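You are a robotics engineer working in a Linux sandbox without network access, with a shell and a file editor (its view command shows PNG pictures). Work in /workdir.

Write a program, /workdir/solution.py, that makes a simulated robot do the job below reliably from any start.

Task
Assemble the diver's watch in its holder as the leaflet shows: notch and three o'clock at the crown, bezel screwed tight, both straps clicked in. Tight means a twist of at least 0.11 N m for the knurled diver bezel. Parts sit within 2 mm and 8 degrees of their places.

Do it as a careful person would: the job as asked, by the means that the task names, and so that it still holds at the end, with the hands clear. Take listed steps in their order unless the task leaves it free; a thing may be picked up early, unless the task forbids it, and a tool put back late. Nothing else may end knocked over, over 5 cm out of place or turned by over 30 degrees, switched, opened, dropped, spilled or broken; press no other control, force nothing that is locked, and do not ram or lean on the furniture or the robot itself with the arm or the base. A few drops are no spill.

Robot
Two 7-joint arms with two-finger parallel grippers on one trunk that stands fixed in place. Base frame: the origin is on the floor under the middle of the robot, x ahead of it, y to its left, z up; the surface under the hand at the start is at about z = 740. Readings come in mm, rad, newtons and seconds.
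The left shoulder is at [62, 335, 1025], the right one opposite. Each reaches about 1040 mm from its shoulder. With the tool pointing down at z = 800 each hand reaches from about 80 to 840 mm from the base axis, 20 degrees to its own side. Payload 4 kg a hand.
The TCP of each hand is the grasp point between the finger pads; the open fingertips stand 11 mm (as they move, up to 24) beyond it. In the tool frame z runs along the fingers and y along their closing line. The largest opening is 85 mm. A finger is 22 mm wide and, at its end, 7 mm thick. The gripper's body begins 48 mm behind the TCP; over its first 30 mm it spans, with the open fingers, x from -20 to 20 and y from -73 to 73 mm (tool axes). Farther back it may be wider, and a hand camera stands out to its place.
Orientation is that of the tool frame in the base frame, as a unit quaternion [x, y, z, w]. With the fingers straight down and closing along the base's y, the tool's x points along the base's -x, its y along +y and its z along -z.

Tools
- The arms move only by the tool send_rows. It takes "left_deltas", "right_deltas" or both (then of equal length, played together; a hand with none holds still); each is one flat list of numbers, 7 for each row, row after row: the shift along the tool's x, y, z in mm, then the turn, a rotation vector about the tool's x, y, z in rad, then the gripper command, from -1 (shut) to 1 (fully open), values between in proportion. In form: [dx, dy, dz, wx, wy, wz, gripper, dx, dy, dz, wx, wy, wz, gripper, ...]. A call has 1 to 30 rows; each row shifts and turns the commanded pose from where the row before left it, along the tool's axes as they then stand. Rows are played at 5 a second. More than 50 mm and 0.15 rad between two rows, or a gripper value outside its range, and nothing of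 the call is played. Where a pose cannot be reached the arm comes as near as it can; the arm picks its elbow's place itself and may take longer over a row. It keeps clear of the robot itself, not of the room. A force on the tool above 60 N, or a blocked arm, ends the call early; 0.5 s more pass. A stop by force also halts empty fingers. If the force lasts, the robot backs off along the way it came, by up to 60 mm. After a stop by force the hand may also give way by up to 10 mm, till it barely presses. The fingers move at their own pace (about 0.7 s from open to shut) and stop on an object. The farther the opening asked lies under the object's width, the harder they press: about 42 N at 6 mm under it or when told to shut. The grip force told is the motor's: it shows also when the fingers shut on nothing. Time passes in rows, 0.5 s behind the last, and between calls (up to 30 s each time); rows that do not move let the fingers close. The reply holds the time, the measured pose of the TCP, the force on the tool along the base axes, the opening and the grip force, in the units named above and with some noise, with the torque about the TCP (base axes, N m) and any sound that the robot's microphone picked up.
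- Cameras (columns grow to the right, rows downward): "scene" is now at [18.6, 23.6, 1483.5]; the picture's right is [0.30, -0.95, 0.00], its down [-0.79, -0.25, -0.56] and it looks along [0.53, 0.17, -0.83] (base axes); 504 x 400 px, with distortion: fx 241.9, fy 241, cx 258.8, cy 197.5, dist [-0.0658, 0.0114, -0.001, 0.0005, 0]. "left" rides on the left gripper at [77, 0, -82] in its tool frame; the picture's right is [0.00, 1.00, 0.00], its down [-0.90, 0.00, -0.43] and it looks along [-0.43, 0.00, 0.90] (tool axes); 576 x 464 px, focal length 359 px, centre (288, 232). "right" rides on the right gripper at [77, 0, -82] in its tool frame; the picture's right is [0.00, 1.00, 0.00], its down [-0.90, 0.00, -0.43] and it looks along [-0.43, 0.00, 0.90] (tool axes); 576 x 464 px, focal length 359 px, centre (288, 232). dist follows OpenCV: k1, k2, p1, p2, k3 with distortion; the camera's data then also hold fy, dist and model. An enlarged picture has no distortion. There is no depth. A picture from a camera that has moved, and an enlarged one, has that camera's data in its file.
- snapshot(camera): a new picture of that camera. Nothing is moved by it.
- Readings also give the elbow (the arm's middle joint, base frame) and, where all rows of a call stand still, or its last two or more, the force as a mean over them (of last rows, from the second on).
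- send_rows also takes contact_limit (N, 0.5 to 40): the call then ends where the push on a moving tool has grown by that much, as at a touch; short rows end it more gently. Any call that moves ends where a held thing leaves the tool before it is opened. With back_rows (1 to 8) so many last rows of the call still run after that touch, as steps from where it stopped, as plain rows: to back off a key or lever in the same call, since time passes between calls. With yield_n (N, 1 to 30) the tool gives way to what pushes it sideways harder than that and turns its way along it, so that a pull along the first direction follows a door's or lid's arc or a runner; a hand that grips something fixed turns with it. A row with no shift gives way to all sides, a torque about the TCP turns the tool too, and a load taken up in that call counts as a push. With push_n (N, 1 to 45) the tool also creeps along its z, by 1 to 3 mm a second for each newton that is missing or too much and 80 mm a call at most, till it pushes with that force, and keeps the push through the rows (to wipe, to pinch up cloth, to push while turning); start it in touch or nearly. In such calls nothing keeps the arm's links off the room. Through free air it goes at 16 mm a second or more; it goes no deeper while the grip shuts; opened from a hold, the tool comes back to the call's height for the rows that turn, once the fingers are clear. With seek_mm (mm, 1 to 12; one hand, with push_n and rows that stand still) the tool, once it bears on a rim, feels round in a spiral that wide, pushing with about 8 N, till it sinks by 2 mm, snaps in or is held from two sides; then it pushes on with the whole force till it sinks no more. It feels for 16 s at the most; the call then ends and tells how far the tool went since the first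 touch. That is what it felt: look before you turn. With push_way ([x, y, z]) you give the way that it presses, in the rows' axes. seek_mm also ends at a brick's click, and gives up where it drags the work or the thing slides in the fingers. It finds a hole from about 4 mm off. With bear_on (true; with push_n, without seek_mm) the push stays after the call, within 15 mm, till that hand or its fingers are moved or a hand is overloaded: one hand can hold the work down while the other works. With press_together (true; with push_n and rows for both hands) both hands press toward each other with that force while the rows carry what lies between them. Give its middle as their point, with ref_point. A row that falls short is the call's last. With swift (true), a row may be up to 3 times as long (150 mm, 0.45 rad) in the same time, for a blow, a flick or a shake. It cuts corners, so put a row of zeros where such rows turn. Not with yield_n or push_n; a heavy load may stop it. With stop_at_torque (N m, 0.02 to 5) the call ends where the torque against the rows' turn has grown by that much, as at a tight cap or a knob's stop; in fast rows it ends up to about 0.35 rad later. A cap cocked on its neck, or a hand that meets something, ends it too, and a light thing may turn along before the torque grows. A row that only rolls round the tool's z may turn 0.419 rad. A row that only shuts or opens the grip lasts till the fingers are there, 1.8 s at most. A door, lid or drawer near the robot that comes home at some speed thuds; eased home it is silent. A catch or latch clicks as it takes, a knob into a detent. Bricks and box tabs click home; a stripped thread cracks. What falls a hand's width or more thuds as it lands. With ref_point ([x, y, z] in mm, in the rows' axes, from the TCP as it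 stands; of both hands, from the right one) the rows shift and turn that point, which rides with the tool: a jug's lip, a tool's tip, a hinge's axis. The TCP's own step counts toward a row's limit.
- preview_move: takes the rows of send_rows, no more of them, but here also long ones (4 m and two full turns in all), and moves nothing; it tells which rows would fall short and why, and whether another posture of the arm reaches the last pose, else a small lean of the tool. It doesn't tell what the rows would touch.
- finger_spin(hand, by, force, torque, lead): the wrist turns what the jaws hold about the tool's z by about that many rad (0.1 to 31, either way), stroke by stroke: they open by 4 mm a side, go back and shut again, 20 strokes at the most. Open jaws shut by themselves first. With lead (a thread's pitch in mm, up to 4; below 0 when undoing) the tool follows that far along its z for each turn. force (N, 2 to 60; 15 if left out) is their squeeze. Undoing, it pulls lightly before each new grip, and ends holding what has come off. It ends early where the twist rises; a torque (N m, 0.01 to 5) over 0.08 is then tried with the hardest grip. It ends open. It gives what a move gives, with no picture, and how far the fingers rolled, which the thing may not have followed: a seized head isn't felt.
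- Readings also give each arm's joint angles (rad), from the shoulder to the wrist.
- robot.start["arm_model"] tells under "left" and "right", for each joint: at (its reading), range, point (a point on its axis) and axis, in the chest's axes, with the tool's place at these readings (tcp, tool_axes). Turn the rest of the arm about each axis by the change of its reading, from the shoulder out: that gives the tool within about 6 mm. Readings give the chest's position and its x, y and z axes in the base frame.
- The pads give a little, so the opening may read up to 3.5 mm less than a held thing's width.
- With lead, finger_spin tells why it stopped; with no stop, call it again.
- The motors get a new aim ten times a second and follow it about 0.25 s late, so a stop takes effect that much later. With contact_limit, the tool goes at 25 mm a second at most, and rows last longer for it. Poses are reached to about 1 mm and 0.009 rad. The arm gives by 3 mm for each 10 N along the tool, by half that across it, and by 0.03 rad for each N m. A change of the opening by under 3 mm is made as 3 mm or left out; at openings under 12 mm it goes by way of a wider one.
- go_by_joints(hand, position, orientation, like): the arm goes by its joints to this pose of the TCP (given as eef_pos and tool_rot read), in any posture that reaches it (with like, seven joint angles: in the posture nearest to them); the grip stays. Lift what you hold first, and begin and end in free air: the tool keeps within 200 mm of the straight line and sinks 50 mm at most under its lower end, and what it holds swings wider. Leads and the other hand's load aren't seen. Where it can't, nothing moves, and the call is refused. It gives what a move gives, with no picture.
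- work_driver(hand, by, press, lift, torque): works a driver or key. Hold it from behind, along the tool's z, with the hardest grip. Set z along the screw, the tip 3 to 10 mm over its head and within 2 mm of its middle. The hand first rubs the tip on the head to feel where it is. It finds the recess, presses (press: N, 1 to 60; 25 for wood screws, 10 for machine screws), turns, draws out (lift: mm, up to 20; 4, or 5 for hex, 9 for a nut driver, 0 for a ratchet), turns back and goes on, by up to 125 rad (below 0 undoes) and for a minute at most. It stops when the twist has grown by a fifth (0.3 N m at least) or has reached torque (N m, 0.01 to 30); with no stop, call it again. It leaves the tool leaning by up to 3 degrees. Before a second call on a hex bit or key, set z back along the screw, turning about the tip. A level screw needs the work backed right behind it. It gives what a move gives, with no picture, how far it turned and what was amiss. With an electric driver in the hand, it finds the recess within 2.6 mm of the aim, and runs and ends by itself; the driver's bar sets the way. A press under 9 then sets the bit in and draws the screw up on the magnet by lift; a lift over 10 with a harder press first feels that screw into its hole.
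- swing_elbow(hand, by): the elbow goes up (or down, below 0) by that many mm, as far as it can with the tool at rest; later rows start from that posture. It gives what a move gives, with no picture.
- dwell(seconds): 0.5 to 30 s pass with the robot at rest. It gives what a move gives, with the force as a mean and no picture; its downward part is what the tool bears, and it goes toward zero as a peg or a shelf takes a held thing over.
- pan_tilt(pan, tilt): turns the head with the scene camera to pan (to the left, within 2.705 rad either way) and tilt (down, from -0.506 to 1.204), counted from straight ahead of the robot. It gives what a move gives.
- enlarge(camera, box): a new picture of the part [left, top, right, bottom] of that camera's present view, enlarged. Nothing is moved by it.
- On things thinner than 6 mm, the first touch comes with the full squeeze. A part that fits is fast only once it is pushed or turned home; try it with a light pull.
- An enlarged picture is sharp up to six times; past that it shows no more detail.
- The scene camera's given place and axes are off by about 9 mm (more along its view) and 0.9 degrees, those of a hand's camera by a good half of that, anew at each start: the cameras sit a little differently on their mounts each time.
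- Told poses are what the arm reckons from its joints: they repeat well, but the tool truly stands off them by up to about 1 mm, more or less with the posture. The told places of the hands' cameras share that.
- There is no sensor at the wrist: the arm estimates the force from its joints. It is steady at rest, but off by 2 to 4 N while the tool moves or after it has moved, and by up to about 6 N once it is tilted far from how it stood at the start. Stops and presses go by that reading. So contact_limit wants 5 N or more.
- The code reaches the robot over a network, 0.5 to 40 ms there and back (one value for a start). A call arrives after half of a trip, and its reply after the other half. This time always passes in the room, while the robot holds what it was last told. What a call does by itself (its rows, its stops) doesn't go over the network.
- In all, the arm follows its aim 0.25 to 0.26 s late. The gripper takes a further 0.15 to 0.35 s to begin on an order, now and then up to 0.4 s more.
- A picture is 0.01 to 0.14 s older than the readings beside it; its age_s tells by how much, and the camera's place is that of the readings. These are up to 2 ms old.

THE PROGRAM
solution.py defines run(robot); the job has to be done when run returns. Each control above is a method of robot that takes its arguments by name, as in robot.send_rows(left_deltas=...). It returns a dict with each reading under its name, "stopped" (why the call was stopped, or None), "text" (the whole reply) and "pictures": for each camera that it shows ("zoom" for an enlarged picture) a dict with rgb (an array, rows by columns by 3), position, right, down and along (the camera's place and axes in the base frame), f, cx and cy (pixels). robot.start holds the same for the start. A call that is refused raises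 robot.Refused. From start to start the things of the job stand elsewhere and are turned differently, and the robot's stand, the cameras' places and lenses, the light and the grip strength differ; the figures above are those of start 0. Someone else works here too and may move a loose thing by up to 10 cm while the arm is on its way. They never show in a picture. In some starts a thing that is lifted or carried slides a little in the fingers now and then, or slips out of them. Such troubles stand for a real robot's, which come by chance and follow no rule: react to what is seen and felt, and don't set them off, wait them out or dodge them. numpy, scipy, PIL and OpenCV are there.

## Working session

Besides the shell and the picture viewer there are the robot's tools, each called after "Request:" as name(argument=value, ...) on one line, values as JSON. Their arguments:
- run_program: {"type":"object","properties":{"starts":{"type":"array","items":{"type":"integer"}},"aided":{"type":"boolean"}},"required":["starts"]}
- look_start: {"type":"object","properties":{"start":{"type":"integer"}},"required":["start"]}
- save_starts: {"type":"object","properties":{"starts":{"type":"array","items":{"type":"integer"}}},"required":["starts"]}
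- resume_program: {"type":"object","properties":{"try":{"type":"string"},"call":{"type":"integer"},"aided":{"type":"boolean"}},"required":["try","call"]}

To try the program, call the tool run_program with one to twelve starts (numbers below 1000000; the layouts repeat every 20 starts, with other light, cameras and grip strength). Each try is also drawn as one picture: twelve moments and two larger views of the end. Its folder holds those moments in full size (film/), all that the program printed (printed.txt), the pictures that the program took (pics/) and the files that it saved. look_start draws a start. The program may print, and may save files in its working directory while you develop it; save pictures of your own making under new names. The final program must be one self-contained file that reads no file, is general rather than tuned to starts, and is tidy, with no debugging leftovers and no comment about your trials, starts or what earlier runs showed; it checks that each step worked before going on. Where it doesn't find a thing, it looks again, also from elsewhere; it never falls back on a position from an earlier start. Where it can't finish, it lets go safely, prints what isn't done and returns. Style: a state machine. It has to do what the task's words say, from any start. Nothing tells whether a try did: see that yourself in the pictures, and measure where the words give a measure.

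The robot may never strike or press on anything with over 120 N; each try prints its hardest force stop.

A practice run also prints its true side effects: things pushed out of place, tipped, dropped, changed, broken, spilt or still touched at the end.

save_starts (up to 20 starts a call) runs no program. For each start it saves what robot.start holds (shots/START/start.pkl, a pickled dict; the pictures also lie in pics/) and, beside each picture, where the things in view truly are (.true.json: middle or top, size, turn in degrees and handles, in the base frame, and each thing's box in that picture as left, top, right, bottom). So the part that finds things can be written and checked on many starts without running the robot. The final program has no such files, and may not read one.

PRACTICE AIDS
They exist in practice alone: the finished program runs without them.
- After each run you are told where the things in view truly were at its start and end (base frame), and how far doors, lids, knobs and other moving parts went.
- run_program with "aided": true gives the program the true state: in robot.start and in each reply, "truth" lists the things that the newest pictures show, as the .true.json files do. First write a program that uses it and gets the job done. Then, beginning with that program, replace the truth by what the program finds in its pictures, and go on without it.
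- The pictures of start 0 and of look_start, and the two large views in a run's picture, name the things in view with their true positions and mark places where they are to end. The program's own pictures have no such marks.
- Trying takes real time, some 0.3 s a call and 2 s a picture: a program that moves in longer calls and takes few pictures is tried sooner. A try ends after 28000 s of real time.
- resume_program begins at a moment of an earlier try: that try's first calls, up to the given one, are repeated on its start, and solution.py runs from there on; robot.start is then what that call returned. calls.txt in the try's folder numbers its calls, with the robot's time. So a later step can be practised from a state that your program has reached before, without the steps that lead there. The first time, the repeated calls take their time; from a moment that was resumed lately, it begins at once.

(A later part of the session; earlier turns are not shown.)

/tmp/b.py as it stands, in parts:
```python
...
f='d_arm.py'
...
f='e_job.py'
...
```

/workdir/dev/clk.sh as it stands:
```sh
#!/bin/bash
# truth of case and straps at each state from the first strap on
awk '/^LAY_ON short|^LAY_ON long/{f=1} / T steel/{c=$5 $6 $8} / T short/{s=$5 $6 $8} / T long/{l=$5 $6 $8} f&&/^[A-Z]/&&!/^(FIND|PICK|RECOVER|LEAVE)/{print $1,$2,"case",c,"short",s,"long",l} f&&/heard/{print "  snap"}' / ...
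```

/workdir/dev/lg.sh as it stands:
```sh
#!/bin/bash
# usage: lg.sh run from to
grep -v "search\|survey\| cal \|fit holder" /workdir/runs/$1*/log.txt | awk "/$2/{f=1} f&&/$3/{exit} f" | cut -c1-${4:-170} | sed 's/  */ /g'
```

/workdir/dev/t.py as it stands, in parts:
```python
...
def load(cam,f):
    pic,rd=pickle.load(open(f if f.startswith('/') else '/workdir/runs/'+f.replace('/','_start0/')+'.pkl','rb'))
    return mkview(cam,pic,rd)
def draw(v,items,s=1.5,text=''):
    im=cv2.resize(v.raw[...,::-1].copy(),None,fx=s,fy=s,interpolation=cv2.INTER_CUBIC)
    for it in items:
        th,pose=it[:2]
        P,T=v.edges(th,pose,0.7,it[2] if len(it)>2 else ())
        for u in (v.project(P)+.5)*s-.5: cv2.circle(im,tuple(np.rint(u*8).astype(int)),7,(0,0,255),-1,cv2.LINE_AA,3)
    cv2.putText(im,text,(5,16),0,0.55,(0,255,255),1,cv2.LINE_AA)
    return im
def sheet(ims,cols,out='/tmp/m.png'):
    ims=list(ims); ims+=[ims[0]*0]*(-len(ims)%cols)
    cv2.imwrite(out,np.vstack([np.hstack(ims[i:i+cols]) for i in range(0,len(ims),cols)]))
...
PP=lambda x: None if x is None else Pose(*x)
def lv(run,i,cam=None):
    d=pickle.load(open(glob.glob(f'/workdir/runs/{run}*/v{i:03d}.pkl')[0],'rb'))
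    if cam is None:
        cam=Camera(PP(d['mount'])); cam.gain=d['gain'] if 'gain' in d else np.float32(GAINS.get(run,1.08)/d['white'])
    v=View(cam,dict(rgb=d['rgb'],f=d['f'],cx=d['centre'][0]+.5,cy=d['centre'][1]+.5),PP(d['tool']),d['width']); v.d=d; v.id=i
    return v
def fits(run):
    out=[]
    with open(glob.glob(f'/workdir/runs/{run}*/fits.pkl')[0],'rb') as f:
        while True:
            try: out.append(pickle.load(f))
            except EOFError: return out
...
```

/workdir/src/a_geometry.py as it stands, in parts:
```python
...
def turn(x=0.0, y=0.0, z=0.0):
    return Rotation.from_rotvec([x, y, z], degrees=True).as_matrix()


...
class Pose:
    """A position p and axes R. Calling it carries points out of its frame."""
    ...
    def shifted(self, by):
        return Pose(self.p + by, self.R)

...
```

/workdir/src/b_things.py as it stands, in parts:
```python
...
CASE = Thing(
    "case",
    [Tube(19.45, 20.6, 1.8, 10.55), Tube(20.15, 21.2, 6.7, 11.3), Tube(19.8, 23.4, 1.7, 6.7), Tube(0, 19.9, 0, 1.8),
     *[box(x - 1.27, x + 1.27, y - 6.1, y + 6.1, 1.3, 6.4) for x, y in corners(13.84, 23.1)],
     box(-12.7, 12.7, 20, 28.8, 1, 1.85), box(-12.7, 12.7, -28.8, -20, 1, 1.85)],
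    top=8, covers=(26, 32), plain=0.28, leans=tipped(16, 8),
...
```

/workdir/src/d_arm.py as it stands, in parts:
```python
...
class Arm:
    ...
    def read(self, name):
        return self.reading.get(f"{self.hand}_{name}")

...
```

Request:
run_program(starts=[9,59,58,76,73,51], aided=true)

```text
start 9: the program ran to its end; ended at 768 s after 549 calls; force stops 0; side effects: none; picture: runs/046_start9/film.png
truly, at the start (base frame, mm): steel diver case middle [500.0, 236.0, 765.0], turned -120.0 degrees; notched casing ring middle [504.0, 319.0, 761.0], turned -120.0 degrees; blue dial movement middle [420.0, 283.0, 763.0], turned -120.0 degrees; stemmed diver crown middle [543.0, 83.0, 763.0], turned -81.0 degrees; orange dial ring middle [409.0, 374.0, 760.0], turned -120.0 degrees; knurled diver bezel middle [555.0, 6.0, 763.0], turned -81.0 degrees; short diver strap middle [408.0, 56.0, 762.0], turned -81.0 degrees; long diver strap middle [416.0, -15.0, 761.0], turned -81.0 degrees; strap parts board middle [455.0, 27.0, 752.0], turned -81.0 degrees; clock battery middle [307.0, -227.0, 761.0], turned -90.0 degrees; case parts board middle [442.0, 311.0, 750.0], turned -120.0 degrees; leaflet middle [730.0, 239.0, 873.0], turned -85.0 degrees; rubber shaft washer middle [307.0, -305.0, 760.0], turned -90.0 degrees; washer board middle [307.0, -315.0, 750.0], turned -90.0 degrees; blue dial pan middle [470.0, -330.0, 760.0], turned -90.0 degrees; dial rest middle [470.0, -330.0, 746.0], turned -90.0 degrees
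truly, at the end (base frame, mm): steel diver case middle [420.0, 156.0, 770.0], turned -90.0 degrees; notched casing ring middle [421.0, 156.0, 768.0], turned -90.0 degrees; blue dial movement middle [421.0, 156.0, 769.0], turned -91.0 degrees; stemmed diver crown middle [420.0, 136.0, 768.0], turned -90.0 degrees; orange dial ring middle [420.0, 156.0, 773.0], turned -91.0 degrees; thick diver crystal middle [420.0, 156.0, 775.0], turned -92.0 degrees; knurled diver bezel middle [420.0, 156.0, 775.0], turned -116.0 degrees; short diver strap middle [489.0, 158.0, 769.0], turned -88.0 degrees; long diver strap middle [339.0, 156.0, 768.0], turned -90.0 degrees; strap parts board middle [455.0, 27.0, 752.0], turned -81.0 degrees; case parts board middle [442.0, 311.0, 750.0], turned -120.0 degrees; knurled shaft nut middle [307.0, -415.0, 762.0], turned -90.0 degrees; brass shaft washer middle [307.0, -360.0, 760.0], turned -90.0 degrees; rubber shaft washer middle [307.0, -305.0, 760.0], turned -90.0 degrees; blue dial pan middle [470.0, -330.0, 760.0], turned -90.0 degrees; washer board middle [307.0, -315.0, 750.0], turned -90.0 degrees
The watch is assembled.

start 59: the program ran to its end; ended at 712 s after 517 calls; force stops 0; side effects: none; picture: runs/046_start59/film.png
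truly, at the start (base frame, mm): steel diver case middle [534.0, 286.0, 765.0], turned -96.0 degrees; notched casing ring middle [504.0, 364.0, 761.0], turned -96.0 degrees; blue dial movement middle [442.0, 296.0, 763.0], turned -96.0 degrees; stemmed diver crown middle [497.0, 107.0, 763.0], turned -69.0 degrees; orange dial ring middle [395.0, 375.0, 760.0], turned -96.0 degrees; thick diver crystal middle [352.0, 305.0, 761.0], turned -96.0 degrees; knurled diver bezel middle [525.0, 35.0, 763.0], turned -69.0 degrees; short diver strap middle [371.0, 52.0, 762.0], turned -69.0 degrees; long diver strap middle [395.0, -16.0, 761.0], turned -69.0 degrees; strap parts board middle [424.0, 34.0, 752.0], turned -69.0 degrees; clock battery middle [357.0, -177.0, 761.0], turned -90.0 degrees; case parts board middle [451.0, 331.0, 750.0], turned -96.0 degrees; rubber shaft washer middle [357.0, -255.0, 760.0], turned -90.0 degrees; washer board middle [357.0, -265.0, 750.0], turned -90.0 degrees; leaflet middle [739.0, 113.0, 873.0], turned -83.0 degrees; brass shaft washer middle [357.0, -310.0, 760.0], turned -90.0 degrees
truly, at the end (base frame, mm): steel diver case middle [470.0, 206.0, 770.0], turned -90.0 degrees; notched casing ring middle [470.0, 206.0, 768.0], turned -90.0 degrees; blue dial movement middle [470.0, 206.0, 769.0], turned -91.0 degrees; stemmed diver crown middle [470.0, 186.0, 768.0], turned -89.0 degrees; orange dial ring middle [470.0, 206.0, 773.0], turned -91.0 degrees; thick diver crystal middle [470.0, 206.0, 775.0], turned -92.0 degrees; knurled diver bezel middle [470.0, 206.0, 775.0], turned -121.0 degrees; short diver strap middle [539.0, 206.0, 769.0], turned -90.0 degrees; long diver strap middle [389.0, 205.0, 768.0], turned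 -89.0 degrees; case parts board middle [451.0, 331.0, 750.0], turned -96.0 degrees; strap parts board middle [424.0, 34.0, 752.0], turned -69.0 degrees; leaflet middle [739.0, 113.0, 873.0], turned -83.0 degrees; knurled shaft nut middle [357.0, -365.0, 762.0], turned -90.0 degrees; brass shaft washer middle [357.0, -310.0, 760.0], turned -90.0 degrees; rubber shaft washer middle [357.0, -255.0, 760.0], turned -90.0 degrees; washer board middle [357.0, -265.0, 750.0], turned -90.0 degrees
SET_DOWN, case: something is in the way of the hand
The watch is assembled.

start 58: the program ran to its end; ended at 560 s after 202 calls; force stops 0; side effects: none; picture: runs/046_start58/film.png
truly, at the start (base frame, mm): steel diver case middle [628.0, 296.0, 765.0], turned -103.0 degrees; notched casing ring middle [608.0, 377.0, 761.0], turned -103.0 degrees; blue dial movement middle [538.0, 317.0, 763.0], turned -103.0 degrees; stemmed diver crown middle [572.0, 64.0, 763.0], turned -107.0 degrees; orange dial ring middle [501.0, 402.0, 760.0], turned -103.0 degrees; thick diver crystal middle [450.0, 338.0, 761.0], turned -103.0 degrees; knurled diver bezel middle [549.0, -10.0, 763.0], turned -107.0 degrees; short diver strap middle [439.0, 98.0, 762.0], turned -107.0 degrees; long diver strap middle [415.0, 30.0, 761.0], turned -107.0 degrees; clock battery middle [407.0, -177.0, 761.0], turned -90.0 degrees; strap parts board middle [469.0, 52.0, 752.0], turned -107.0 degrees; rubber shaft washer middle [407.0, -255.0, 760.0], turned -90.0 degrees; case parts board middle [551.0, 351.0, 750.0], turned -103.0 degrees; washer board middle [407.0, -265.0, 750.0], turned -90.0 degrees; brass shaft washer middle [407.0, -310.0, 760.0], turned -90.0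 degrees; blue dial pan middle [570.0, -280.0, 760.0], turned -90.0 degrees
truly, at the end (base frame, mm): steel diver case middle [541.0, 254.0, 750.0], turned -105.0 degrees; notched casing ring middle [608.0, 378.0, 761.0], turned -103.0 degrees; blue dial movement middle [538.0, 318.0, 763.0], turned -103.0 degrees; orange dial ring middle [501.0, 403.0, 760.0], turned -103.0 degrees; thick diver crystal middle [450.0, 339.0, 761.0], turned -103.0 degrees; knurled diver bezel middle [549.0, -10.0, 763.0], turned -107.0 degrees; short diver strap middle [439.0, 98.0, 762.0], turned -107.0 degrees; long diver strap middle [415.0, 30.0, 761.0], turned -107.0 degrees; case parts board middle [551.0, 352.0, 750.0], turned -103.0 degrees; strap parts board middle [469.0, 52.0, 752.0], turned -107.0 degrees; knurled shaft nut middle [407.0, -365.0, 762.0], turned -90.0 degrees; brass shaft washer middle [407.0, -310.0, 760.0], turned -90.0 degrees; rubber shaft washer middle [407.0, -255.0, 760.0], turned -90.0 degrees; washer board middle [407.0, -265.0, 750.0], turned -90.0 degrees; leaflet middle [844.0, 233.0, 873.0], turned -95.0 degrees; clock battery middle [407.0, -177.0, 761.0], turned -90.0 degrees
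SET_DOWN, case: stopped in row 7 (left hand): the held thing left the tool; the commanded pose is now the measured one
PICK, case: something is in the way of the hand
PICK, case: something is in the way of the hand
PICK, case: something is in the way of the hand
PICK, case: something is in the way of the hand
PICK, case: something is in the way of the hand
PICK, case: something is in the way of the hand
PICK, case: there is no room for the fingers
PICK, case: there is no room for the fingers
Not done: case, casing ring, movement, crown, dial ring, crystal, bezel, short strap, long strap

start 76: the program ran to its end; ended at 868 s after 642 calls; force stops 0; side effects: none; picture: runs/046_start76/film.png
truly, at the start (base frame, mm): steel diver case middle [575.0, 335.0, 765.0], turned -97.0 degrees; notched casing ring middle [547.0, 413.0, 761.0], turned -97.0 degrees; blue dial movement middle [483.0, 346.0, 763.0], turned -97.0 degrees; stemmed diver crown middle [624.0, 171.0, 763.0], turned -75.0 degrees; orange dial ring middle [438.0, 427.0, 760.0], turned -97.0 degrees; thick diver crystal middle [394.0, 358.0, 761.0], turned -97.0 degrees; knurled diver bezel middle [644.0, 97.0, 763.0], turned -75.0 degrees; short diver strap middle [492.0, 131.0, 762.0], turned -75.0 degrees; long diver strap middle [509.0, 61.0, 761.0], turned -75.0 degrees; clock battery middle [407.0, -127.0, 761.0], turned -90.0 degrees; case parts board middle [493.0, 382.0, 750.0], turned -97.0 degrees; strap parts board middle [543.0, 107.0, 752.0], turned -75.0 degrees; rubber shaft washer middle [407.0, -205.0, 760.0], turned -90.0 degrees; washer board middle [407.0, -215.0, 750.0], turned -90.0 degrees; brass shaft washer middle [407.0, -260.0, 760.0],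 turned -90.0 degrees; blue dial pan middle [570.0, -230.0, 760.0], turned -90.0 degrees
truly, at the end (base frame, mm): steel diver case middle [520.0, 256.0, 770.0], turned -90.0 degrees; notched casing ring middle [520.0, 256.0, 768.0], turned -91.0 degrees; blue dial movement middle [520.0, 256.0, 769.0], turned -90.0 degrees; stemmed diver crown middle [520.0, 236.0, 768.0], turned -90.0 degrees; orange dial ring middle [520.0, 256.0, 773.0], turned -91.0 degrees; thick diver crystal middle [520.0, 256.0, 775.0], turned -92.0 degrees; knurled diver bezel middle [520.0, 256.0, 775.0], turned -122.0 degrees; short diver strap middle [589.0, 257.0, 769.0], turned -89.0 degrees; long diver strap middle [439.0, 256.0, 768.0], turned -90.0 degrees; case parts board middle [493.0, 382.0, 750.0], turned -97.0 degrees; strap parts board middle [543.0, 107.0, 752.0], turned -75.0 degrees; knurled shaft nut middle [407.0, -315.0, 762.0], turned -90.0 degrees; brass shaft washer middle [407.0, -260.0, 760.0], turned -90.0 degrees; leaflet middle [827.0, 330.0, 873.0], turned -90.0 degrees; rubber shaft washer middle [407.0, -205.0, 760.0], turned -90.0 degrees; washer board middle [407.0, -215.0, 750.0], turned -90.0 degrees
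LAY_ON, long strap: stopped in row 4 (left hand): the held thing left the tool; the commanded pose is now the measured one
The watch is assembled.

start 73: the program ran to its end; ended at 851 s after 573 calls; force stops 0; side effects: none; picture: runs/046_start73/film.png
truly, at the start (base frame, mm): steel diver case middle [615.0, 306.0, 765.0], turned -105.0 degrees; notched casing ring middle [598.0, 387.0, 761.0], turned -105.0 degrees; blue dial movement middle [525.0, 330.0, 763.0], turned -105.0 degrees; stemmed diver crown middle [609.0, 28.0, 763.0], turned -110.0 degrees; orange dial ring middle [492.0, 416.0, 760.0], turned -105.0 degrees; thick diver crystal middle [438.0, 354.0, 761.0], turned -105.0 degrees; knurled diver bezel middle [582.0, -45.0, 763.0], turned -110.0 degrees; short diver strap middle [477.0, 69.0, 762.0], turned -110.0 degrees; long diver strap middle [451.0, 2.0, 761.0], turned -110.0 degrees; clock battery middle [407.0, -177.0, 761.0], turned -90.0 degrees; strap parts board middle [505.0, 21.0, 752.0], turned -110.0 degrees; rubber shaft washer middle [407.0, -255.0, 760.0], turned -90.0 degrees; washer board middle [407.0, -265.0, 750.0], turned -90.0 degrees; case parts board middle [540.0, 364.0, 750.0], turned -105.0 degrees; brass shaft washer middle [407.0, -310.0, 760.0], turned -90.0 degrees; blue dial pan middle [570.0, -280.0, 760.0], turned -90.0 degrees
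truly, at the end (base frame, mm): steel diver case middle [520.0, 206.0, 770.0], turned -90.0 degrees; notched casing ring middle [520.0, 206.0, 768.0], turned -88.0 degrees; blue dial movement middle [520.0, 206.0, 769.0], turned -91.0 degrees; stemmed diver crown middle [520.0, 186.0, 768.0], turned -90.0 degrees; orange dial ring middle [520.0, 206.0, 773.0], turned -90.0 degrees; thick diver crystal middle [520.0, 207.0, 775.0], turned -90.0 degrees; knurled diver bezel middle [520.0, 206.0, 775.0], turned -119.0 degrees; short diver strap middle [589.0, 207.0, 769.0], turned -89.0 degrees; long diver strap middle [439.0, 207.0, 768.0], turned -91.0 degrees; case parts board middle [540.0, 364.0, 750.0], turned -105.0 degrees; strap parts board middle [505.0, 21.0, 752.0], turned -110.0 degrees; knurled shaft nut middle [407.0, -365.0, 762.0], turned -90.0 degrees; brass shaft washer middle [407.0, -310.0, 760.0], turned -90.0 degrees; rubber shaft washer middle [407.0, -255.0, 760.0], turned -90.0 degrees; leaflet middle [826.0, 262.0, 873.0], turned -92.0 degrees; washer board middle [407.0, -265.0, 750.0], turned -90.0 degrees
LAY_ON, short strap: stopped in row 5 (left hand): the held thing left the tool; the commanded pose is now the measured one
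The watch is assembled.

start 51: the program ran to its end; ended at 733 s after 546 calls; force stops 0; side effects: none; picture: runs/046_start51/film.png
truly, at the start (base frame, mm): steel diver case middle [534.0, 264.0, 765.0], turned -88.0 degrees; notched casing ring middle [493.0, 336.0, 761.0], turned -88.0 degrees; blue dial movement middle [441.0, 260.0, 763.0], turned -88.0 degrees; stemmed diver crown middle [555.0, 79.0, 763.0], turned -87.0 degrees; orange dial ring middle [383.0, 332.0, 760.0], turned -88.0 degrees; thick diver crystal middle [351.0, 257.0, 761.0], turned -88.0 degrees; knurled diver bezel middle [559.0, 1.0, 763.0], turned -87.0 degrees; short diver strap middle [418.0, 66.0, 762.0], turned -87.0 degrees; long diver strap middle [419.0, -6.0, 761.0], turned -87.0 degrees; strap parts board middle [462.0, 33.0, 752.0], turned -87.0 degrees; clock battery middle [357.0, -227.0, 761.0], turned -90.0 degrees; case parts board middle [445.0, 296.0, 750.0], turned -88.0 degrees; rubber shaft washer middle [357.0, -305.0, 760.0], turned -90.0 degrees; washer board middle [357.0, -315.0, 750.0], turned -90.0 degrees; brass shaft washer middle [357.0, -360.0, 760.0], turned -90.0 degrees; blue dial pan middle [520.0, -330.0, 760.0], turned -90.0 degrees
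truly, at the end (base frame, mm): steel diver case middle [470.0, 156.0, 770.0], turned -90.0 degrees; notched casing ring middle [469.0, 156.0, 768.0], turned -91.0 degrees; blue dial movement middle [470.0, 156.0, 769.0], turned -90.0 degrees; stemmed diver crown middle [470.0, 136.0, 768.0], turned -90.0 degrees; orange dial ring middle [470.0, 156.0, 773.0], turned -90.0 degrees; thick diver crystal middle [470.0, 156.0, 775.0], turned -88.0 degrees; knurled diver bezel middle [470.0, 156.0, 775.0], turned -117.0 degrees; short diver strap middle [539.0, 157.0, 769.0], turned -89.0 degrees; long diver strap middle [388.0, 157.0, 768.0], turned -91.0 degrees; strap parts board middle [462.0, 33.0, 752.0], turned -87.0 degrees; case parts board middle [445.0, 296.0, 750.0], turned -88.0 degrees; knurled shaft nut middle [357.0, -415.0, 762.0], turned -90.0 degrees; brass shaft washer middle [357.0, -360.0, 760.0], turned -90.0 degrees; rubber shaft washer middle [357.0, -305.0, 760.0], turned -90.0 degrees; washer board middle [357.0, -315.0, 750.0], turned -90.0 degrees; clock battery middle [357.0, -227.0, 761.0], turned -90.0 degrees
The watch is assembled.
```

```bash
cd /workdir; for r in 9 59 76 73 51; do echo -n "$r: "; dev/clk.sh 046_start$r | grep -E "^(LAY_ON short|CHECK|CLICK|NEXT|REVIEW)" | sed 's/\[[0-9]*,//g; s/ short \([0-9]\)/ s\1/; s/ long \([0-9-]\)/ l\1/; s/case //' | awk '{printf "%s %s %s %s | ", substr($1,1,3), $3, ($2=="short"?$4:$5), ($1=="REVIEW"?$4:"")}'; echo; done; dev/lg.sh 046_start9 "^CHECK short" "^NEXT" 110 | grep -v " T [^s]\| T stem"; dev/lg.sh 046_start58 "^SET_DOWN" "^GIVE" 150 | head -42
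```

```text
9: LAY 155,-90 s56,-81  | CHE 155,-90 s155,-90  | CLI 155,-90 s155,-90  | NEX 155,-91 s156,-89  | CHE 155,-90 l155,-90  | CLI 155,-90 l155,-90  | NEX 155,-90 l155,-90  | REV 156,-90 l156,-90 s158,-88 | 
59: LAY 205,-89 s52,-68  | CHE 205,-91 s205,-90  | CLI 205,-91 s205,-90  | NEX 205,-91 s205,-90  | CHE 205,-89 l204,-90  | CLI 205,-90 l205,-89  | NEX 205,-90 l204,-89  | REV 206,-90 l205,-89 s206,-90 | 
76: LAY 255,-90 s131,-75  | CHE 255,-89 s256,-90  | CLI 255,-89 s256,-90  | NEX 255,-90 s256,-89  | CHE 255,-90 l255,-90  | CLI 255,-90 l255,-90  | NEX 255,-89 l254,-90  | REV 256,-90 l256,-90 s257,-89 | 
73: LAY 205,-90 s69,-109  | LAY 205,-90 s129,-111  | CHE 205,-91 s205,-90  | CLI 205,-91 s205,-90  | NEX 205,-91 s205,-90  | CHE 205,-91 l206,-91  | CLI 205,-90 l206,-91  | NEX 205,-90 l206,-91  | REV 206,-90 l207,-91 s207,-89 | 
51: LAY 155,-90 s66,-87  | CHE 155,-90 s156,-90  | CLI 155,-90 s156,-90  | NEX 155,-90 s156,-89  | CHE 155,-90 l154,-90  | CLI 155,-90 l155,-90  | NEX 155,-89 l154,-89  | REV 156,-90 l157,-91 s157,-89 | 
CHECK short strap call 405 t 582 cpu 81 w 31.5/0.1 
 fit case [84, 85] [ 0.53 -1.24 0. ] yaw -0.0 tilt 0.0 met 0.32 moved [ 0.43 -0.07 -0. ] [-0. -0. -0
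 fit case [84, 85] [ 0.12 -1.9 -1.08] yaw 0.9 tilt 1.8 met 0.44 moved [-0.41 -0.67 -1.08] [-1.76 -0.21 0.
 fit short strap [84, 85] [-0.05 67.16 2.75] yaw 0.3 tilt 1.5 met 0.46 moved [-0.61 -0.1 -0.55] [-0.67 1
 fit short strap [84, 85] [-0.12 67.21 2.65] yaw 0.3 tilt 2.0 met 0.46 moved [-0.69 -0.06 -1.65] [-0.73 1
 fit short strap [84, 85] [-0.11 67.19 2.69] yaw 0.3 tilt 2.0 met 0.46 moved [-0.67 -0.07 -5.61] [-0.75 1
 fit short strap [84, 85] [ 1.05 66.53 12.98] yaw 0.5 tilt 8.0 met 0.21 moved [ 0.48 -0.73 0.68] [3.29 7.2
SQUARE short strap call 411 t 589 cpu 83 w 85.2/0.0 
 . 412 tips [-44.95 40.08 34.23] b -0.0 F [ 0.5 1.2 -0.2] Mz 0.1 w 85.2 0.0
 . 414 tips [-0.43 0.34 34.23] b -0.0 F [-0.7 1.8 0.3] Mz -0.03 w 85.2 0.1
 fit case [86, 87] [ 0.28 -1.32 0. ] yaw 0.0 tilt 0.0 met 0.44 moved [-0.25 -0.09 -0. ] [0. 0. 0.07]
 fit case [86, 87] [ 0.09 -1.45 -0.48] yaw 0.2 tilt 0.4 met 0.48 moved [-0.19 -0.13 -0.48] [-0.05 0.4 0.
CLICK short strap call 415 t 594 cpu 85 w 85.2/0.1 
 . 416 tips [ 0.36 17.18 34.43] b 45.0 F [ 0.5 0.2 -0.3] Mz 0.01 w 85.2 0.0
 . 417 tips [ 0.5 33.88 33.63] b 89.8 F [-0.1 1.1 -0.8] Mz -0.1 w 85.2 0.0
 . 418 tips [ 0.68 33.88 20.9 ] b 89.8 F [ 0.26 1.15 -1.06] Mz -0.11 w 0.0 25.7
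 . 419 tips [ 0.48 33.88 9.7 ] b 89.8 F [1. 1.3 0. ] Mz -0.06 w 0.0 25.8
 land 1 [ 0. -0.23 0.2 ] yaw -0.22 F [ 1.3 -1. 0. ]
 . 420 tips [ 0.58 33.78 9.8 ] b 89.8 F [0.91 1.26 0.01] Mz -0.05 w 0.0 25.6
 . 421 tips [ 0.48 32.82 7.9 ] b 89.9 F [1.48 4.37 1.01] Mz -0.02 w 0.0 21.8
 T short diver strap [487.0, 156.0, 770.0] -89.0 1 [766.0, 773.0]
 . 422 tips [ 0.63 32.72 7.6 ] b 89.9 F [1.33 5.2 4.6 ] Mz -0.03 w 0.0 21.9
 T steel diver case [419.0, 155.0, 770.0] -90.0 0 [764.0, 776.0]
 T short diver strap [487.0, 156.0, 770.0] -89.0 0 [767.0, 773.0]
 . 423 tips [ 0.63 32.77 7.5 ] b 89.9 F [0.38 5.44 8.89] Mz -0.05 w 0.0 22.1
 T short diver strap [487.0, 156.0, 770.0] -89.0 0 [766.0, 773.0]
 . 424 tips [ 0.68 32.82 7.4 ] b 90.1 F [ 0.72 6.07 12.44] Mz -0.05 w 0.0 21.7
 T steel diver case [419.0, 155.0, 770.0] -90.0 1 [764.0, 776.0]
 T short diver strap [487.0, 156.0, 769.0] -89.0 1 [766.0, 773.0]
 . 425 tips [ 0.78 33.07 7.1 ] b 90.1 F [-0.18 6.44 16.33] Mz -0.05 w 0.0 21.5
 T short diver strap [487.0, 156.0, 769.0] -89.0 1 [766.0, 772.0]
 . 426 tips [ 0.83 33.06 7.11] b 90.1 F [-1. 9.19 18.88] Mz -0.03 w 0.0 21.8
 T short diver strap [487.0, 156.0, 769.0] -88.0 1 [766.0, 772.0]
 . 427 tips [ 1.03 33.06 6.91] b 90.2 F [-1.99 9.43 24.49] Mz -0.04 w 0.0 21.5
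 T steel diver case [419.0, 155.0, 770.0] -91.0 1 [764.0, 776.0]
 T short diver strap [488.0, 155.0, 769.0] -88.0 1 [766.0, 772.0]
 ! 428 send_rows ['heard: snap']
 . 428 tips [ 0.73 33.44 6.21] b 90.1 F [-2.75 13.6 26.05] Mz -0.08 w 0.0 22.8
 T steel diver case [419.0, 155.0, 770.0] -91.0 0 [764.0, 775.0]
 T short diver strap [488.0, 156.0, 769.0] -89.0 0 [766.0, 771.0]
 . 429 tips [ 0.29 34.13 6.5 ] b 89.9 F [0.4 0.1 0.2] Mz 0.01 w 0.0 26.2
 T steel diver case [419.0, 155.0, 770.0] -91.0 0 [764.0, 776.0]
 T short diver strap [488.0, 156.0, 769.0] -89.0 0 [766.0, 772.0]
SET_DOWN case call 56 t 97 cpu 28 w 46.2/19.3 
 T steel diver case [628.0, 296.0, 790.0] -103.0 0 [784.0, 796.0]
 ! 58 send_rows ['stopped in row 7 (left hand): the held thing left the tool; the commanded pose is now the measured one']
 T steel diver case [539.0, 253.0, 750.0] -104.0 13 [737.0, 764.0]
 TROUBLE Trouble('stopped in row 7 (left hand): the held thing left the tool; the commanded pose is now the measured one')
RECOVER case call 58 t 100 cpu 28 w 34.0/0.1 
 T steel diver case [539.0, 253.0, 750.0] -104.0 13 [738.0, 762.0]
FIND case call 60 t 103 cpu 28 w 54.0/0.1 holder [519.77 205.55 764.21] yaw -90.0 tilt 0.0
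 fit case [23, 24] [-46.65 19.01 -19.3 ] yaw -46.5 tilt 11.9 met 0.29 moved [-0.02 0.41 0.57] [-2.53 3.22 0.03]
 fit case [23, 24] [-46.65 19.01 -19.3 ] yaw -46.1 tilt 11.9 met 0.29 moved [0.07 0.34 0.57] [-3.03 2.73 -2.39]
 fit case [23, 24] [-46.65 19.01 -19.29] yaw -50.0 tilt 11.9 met 0.30 moved [0.23 0.18 0.57] [-2.14 3.68 -0.55]
 fit case [23, 24] [-46.66 19.01 -19.32] yaw -53.2 tilt 11.9 met 0.30 moved [0.14 0.25 0.55] [-1.77 4.18 -0.84]
PICK case call 81 t 158 cpu 96 w 85.1/0.0 
 grip of 2 part [538.77 252.22 744.9 ] yaw 36.8 tilt 11.9 cost 65 side 97 tips [-0.03 1.39 2.36] pitch 0 grounded False proper False
 T steel diver case [539.0, 253.0, 751.0] -104.0 13 [738.0, 764.0]
 land 1 [ 0.77 -0.16 3.89] yaw 0.11 F [0.1 3.1 6.3]
 TROUBLE Trouble('something is in the way of the hand')
RECOVER case call 88 t 173 cpu 96 w 55.5/1.0 
 T steel diver case [539.0, 253.0, 750.0] -104.0 13 [737.0, 763.0]
FIND case call 89 t 174 cpu 96 w 55.1/0.4 holder [519.77 205.55 764.21] yaw -90.0 tilt 0.0
 T steel diver case [539.0, 253.0, 750.0] -104.0 13 [738.0, 762.0]
 fit case [26, 27] [-46.94 18.97 -19.56] yaw -41.9 tilt 11.7 met 0.30 moved [1.62 1.28 1.15] [ 7.88 -8.69 -0.08]
 fit case [26, 27] [-46.95 18.98 -19.56] yaw -40.7 tilt 11.7 met 0.30 moved [1.67 1.19 1.15] [ 7.58 -8.93 -1.88]
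 fit case [26, 27] [-46.93 18.98 -19.54] yaw -43.3 tilt 11.7 met 0.30 moved [1.36 1.22 0.02] [ 8.19 -8.42 1.47]
 fit case [26, 27] [-46.94 18.98 -19.49] yaw -46.6 tilt 11.8 met 0.30 moved [-0.26 -0.34 -0.41] [-2.99 2.92 -1.82]
PICK case call 99 t 217 cpu 160 w 85.1/0.1 
 grip of 1 part [538.74 252.5 744.72] yaw 43.4 tilt 11.8 cost 188 side 104 tips [ 1.64 -5.43 1.78] pitch 0 grounded False proper False
 T steel diver case [539.0, 253.0, 750.0] -104.0 13 [737.0, 763.0]
 T steel diver case [539.0, 254.0, 751.0] -104.0 13 [738.0, 764.0]
 land 1 [0.96 0.62 4.24] yaw 0.09 F [-1.7 1.3 11.8]
 TROUBLE Trouble('something is in the way of the hand')
RECOVER case call 106 t 232 cpu 161 w 55.5/2.5 
FIND case call 107 t 233 cpu 161 w 55.5/1.9 holder [519.77 205.55 764.21] yaw -90.0 tilt 0.0
 T steel diver case [539.0, 254.0, 750.0] -104.0 13 [738.0, 762.0]
 fit case [29, 30] [-48.87 19.03 -14.91] yaw -49.2 tilt 4.2 met 0.16 moved [ 0.01 -0.31 -2.24] [-1.92 -3.72 0.35]
 fit case [29, 30] [-47.25 19.44 -19.7 ] yaw -49.5 tilt 11.4 met 0.29 moved [0.46 0.28 1.25] [-2.46 4.18 0.55]
 fit case [29, 30] [-47.23 19.45 -19.68] yaw -44.3 tilt 11.4 met 0.29 moved [-0.22 -0.03 0.33] [-3.24 3.27 -0.11]
 fit case [29, 30] [-47.23 19.45 -19.66] yaw -49.3 tilt 11.4 met 0.29 moved [-0.78 -0.45 -0.59] [-2.9 3.64 -2.21]
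 fit case [29, 30] [-47.24 19.45 -19.68] yaw -41.7 tilt 11.4 met 0.29 moved [0.02 0.06 0.26] [-3.68 2.86 -0.45]
PICK case call 118 t 278 cpu 224 w 85.1/0.1 
 grip of 1 part [539.2 252.81 744.51] yaw 40.5 tilt 11.4 cost 286 side 101 tips [ 1.29 -5.55 2.1 ] pitch 0 grounded False proper False
 T steel diver case [539.0, 254.0, 750.0] -104.0 12 [738.0, 762.0]
```

```bash
cd /workdir; grep -n "survey case" runs/046_start58/log.txt | head -4; python3 - <<'EOF'
exec(open('dev/t.py').read())
F=[f for f in fits('046_start58') if f[1]==[23,24]]
ims=[draw(lv('046_start58',i),[(CASE,PP(F[-1][2]))],1.0) for i in (23,24)]+[draw(lv('046_start58',21),[],1.0)]
sheet(ims,3)
EOF
```

```text
40:    survey case [(628.0, 297.0, -104)]
61:    survey case [(536.0, 251.0, -136)]
```

View /tmp/m.png

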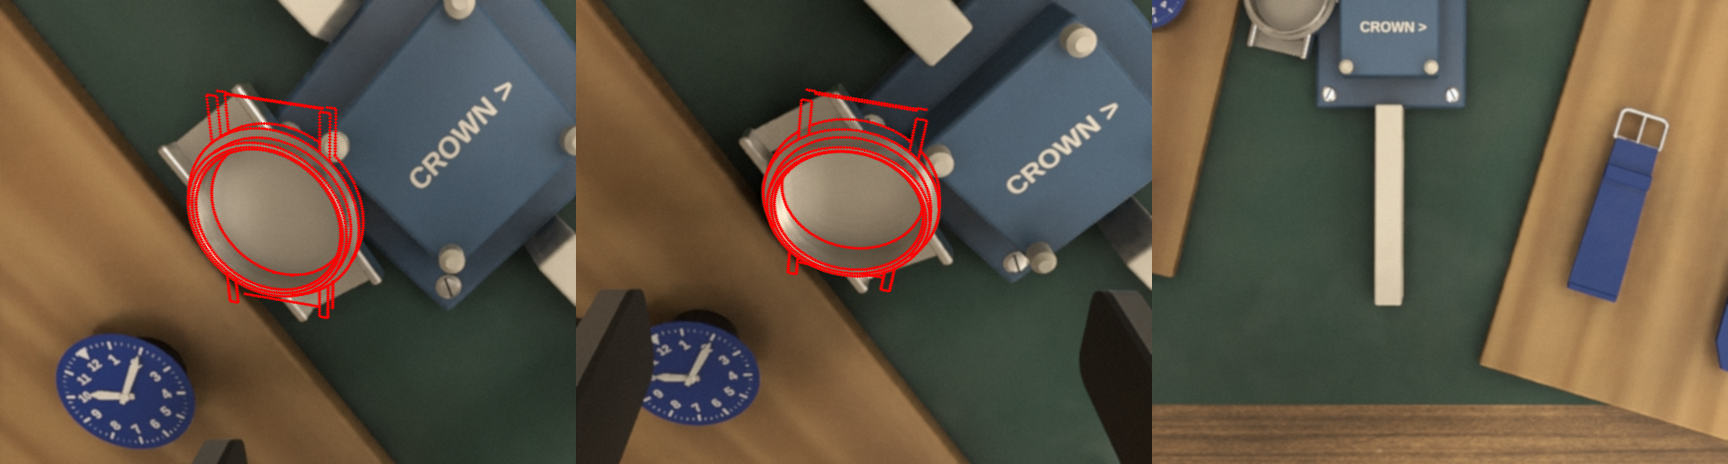

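```bash
cd /workdir; cat > dev/kin.py <<'EOF'
exec(open('/workdir/dev/t.py').read())
S=pickle.load(open('/workdir/shots/0/start.pkl','rb'))
DOWN=np.diag([1.,-1,-1])
def fk(hand,q):
    m=S['arm_model'][hand]; T=Pose(); pts=[]
    for at,p,a,x in zip(m['at'],m['point'],m['axis'],q):
        R=Rotation.from_rotvec(np.array(a)*(x-at)).as_matrix(); pts.append(T(p)+S['chest position'])
        T=T*Pose(np.array(p)-R@p,R)
    return (T*Pose(m['tcp'],np.array(m['tool_axes']).T)).shifted(S['chest position']),np.array(pts)
def ik(hand,goal,q0):
    def f(q):
        T,_=fk(hand,q); return np.r_[T.p-goal.p,300*Rotation.from_matrix(T.R@goal.R.T).as_rotvec(),10*q[2]]
    r=least_squares(f,q0); return r.x,r.cost
EOF
python3 - <<'EOF'
exec(open('/workdir/dev/kin.py').read())
print(S['arm_model']['left']['range'],S['arm_model']['right']['range'])
for h in ('left','right'):
    T,p=fk(h,S[h+'_joint angles']); print(h,T.p,S[h+'_eef_pos'],T.R.round(2).tolist()); 
    for side in (0,-90,90): print(' upright',side,ik(h,Pose([480,200 if h=='left' else -100,900],turn(z=side)@DOWN),[0,.4,0,1.8,0,1,-math.radians(side)])[0])
M=np.array([480,0,900.])
for h,s in (('left',-1),('right',1)):
  for roll in (0,90,-90):
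    g=Pose(M,turn(z=90*s)@turn(y=-90)@DOWN@turn(z=roll))*Pose((0,0,-20))
    for q5 in (1.5,-1.5):
        q,c=ik(h,g,[0,.5,0,2,q5,1.5,0])
        if c<1 and q[5]>0: print(h,roll,'cam',g.R[:,0],q,'elbow',fk(h,q)[1][3])
EOF
```

```text
[[-3.05433, 3.05433], [-2.19911, 2.19911], [-3.05433, 3.05433], [0.03491, 2.53073], [-3.05433, 3.05433], [-2.04204, 2.04204], [-3.05433, 3.05433]] [[-3.05433, 3.05433], [-2.19911, 2.19911], [-3.05433, 3.05433], [0.03491, 2.53073], [-3.05433, 3.05433], [-2.04204, 2.04204], [-3.05433, 3.05433]]
left [ 557.25  389.7  1003.53] [556.8, 389.4, 1003.7] [[-1.0, 0.0, 0.0], [0.0, 1.0, 0.0], [-0.0, 0.0, -1.0]]
 upright 0 [ 0.3   0.47  0.    1.75  0.    0.92 -0.3 ]
 upright -90 [ 0.3   0.47 -0.    1.76  0.    0.92  1.27]
 upright 90 [ 0.3   0.47  0.    1.75  0.    0.92 -1.87]
right [ 534.94  -92.07 1023.64] [535.0, -92.5, 1023.2] [[-1.0, -0.0, 0.0], [-0.0, 1.0, 0.0], [-0.0, 0.0, -1.0]]
 upright 0 [ 0.5   0.54 -0.    1.62 -0.    0.98 -0.5 ]
 upright -90 [ 0.5   0.54  0.    1.62 -0.    0.98 -2.07]
 upright 90 [ 0.5   0.54  0.    1.62 -0.    0.98 -5.21]
left 0 cam [ 0. -0.  1.] [-0.    1.11 -0.    1.89 -1.57  1.57  3.01] elbow [ 437.11  335.84 1211.37]
left 90 cam [-1. -0.  0.] [ 3.15 -1.11  0.    4.39  1.57  1.57 -1.71] elbow [ 437.16  323.34 1211.34]
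left 90 cam [-1. -0.  0.] [-0.    1.11  0.    1.89 -1.57  1.57 -1.71] elbow [ 437.12  335.84 1211.33]
left -90 cam [1. 0. 0.] [-0.    1.11  0.    1.89 -1.57  1.57  1.43] elbow [ 437.08  335.84 1211.41]
left -90 cam [1. 0. 0.] [-0.    1.11 -0.    1.89 -1.57  1.57  1.43] elbow [ 437.08  335.84 1211.41]
right 0 cam [0. 0. 1.] [-0.    1.11  0.    1.89 -1.57  1.57  3.01] elbow [ 437.04 -335.79 1211.45]
right 90 cam [ 1. -0.  0.] [-0.    1.11 -0.    1.89 -1.57  1.57  1.43] elbow [ 437.01 -335.79 1211.52]
right 90 cam [ 1. -0.  0.] [-0.    1.11  0.    1.89 -1.57  1.57  1.43] elbow [ 437.01 -335.79 1211.52]
right -90 cam [-1.  0.  0.] [ 3.15 -1.11 -0.    4.39  1.57  1.57 -1.71] elbow [ 437.12 -323.3  1211.36]
right -90 cam [-1.  0.  0.] [-0.    1.11  0.    1.89 -1.57  1.57 -1.71] elbow [ 437.09 -335.79 1211.36]
```

```bash
cd /workdir; ls; wc -l src/*.py; ls runs | tail -20; nproc; cat dev/build.sh
```

```text
__pycache__
dev
pics
runs
shots
solution.py
src
start0
  200 src/a_geometry.py
  150 src/b_things.py
  367 src/c_vision.py
  211 src/d_arm.py
  704 src/e_job.py
  132 src/z_debug.py
 1764 total
038_start0
038_start12
039_start0
040_start0
041_start11
041_start14
041_start15
041_start16
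041_start17
041_start18
041_start19
041_start7
041_start9
045_start17
046_start51
046_start58
046_start59
046_start73
046_start76
046_start9
2
#!/bin/bash
cd /workdir
if [ "$1" = final ]; then cat src/[a-e]_*.py > solution.py; else cat src/[a-e]_*.py src/z_debug.py > solution.py; [ -n "$1" ] && echo "$1" >> solution.py; fi
python3 -m py_compile solution.py && wc -l solution.py
```

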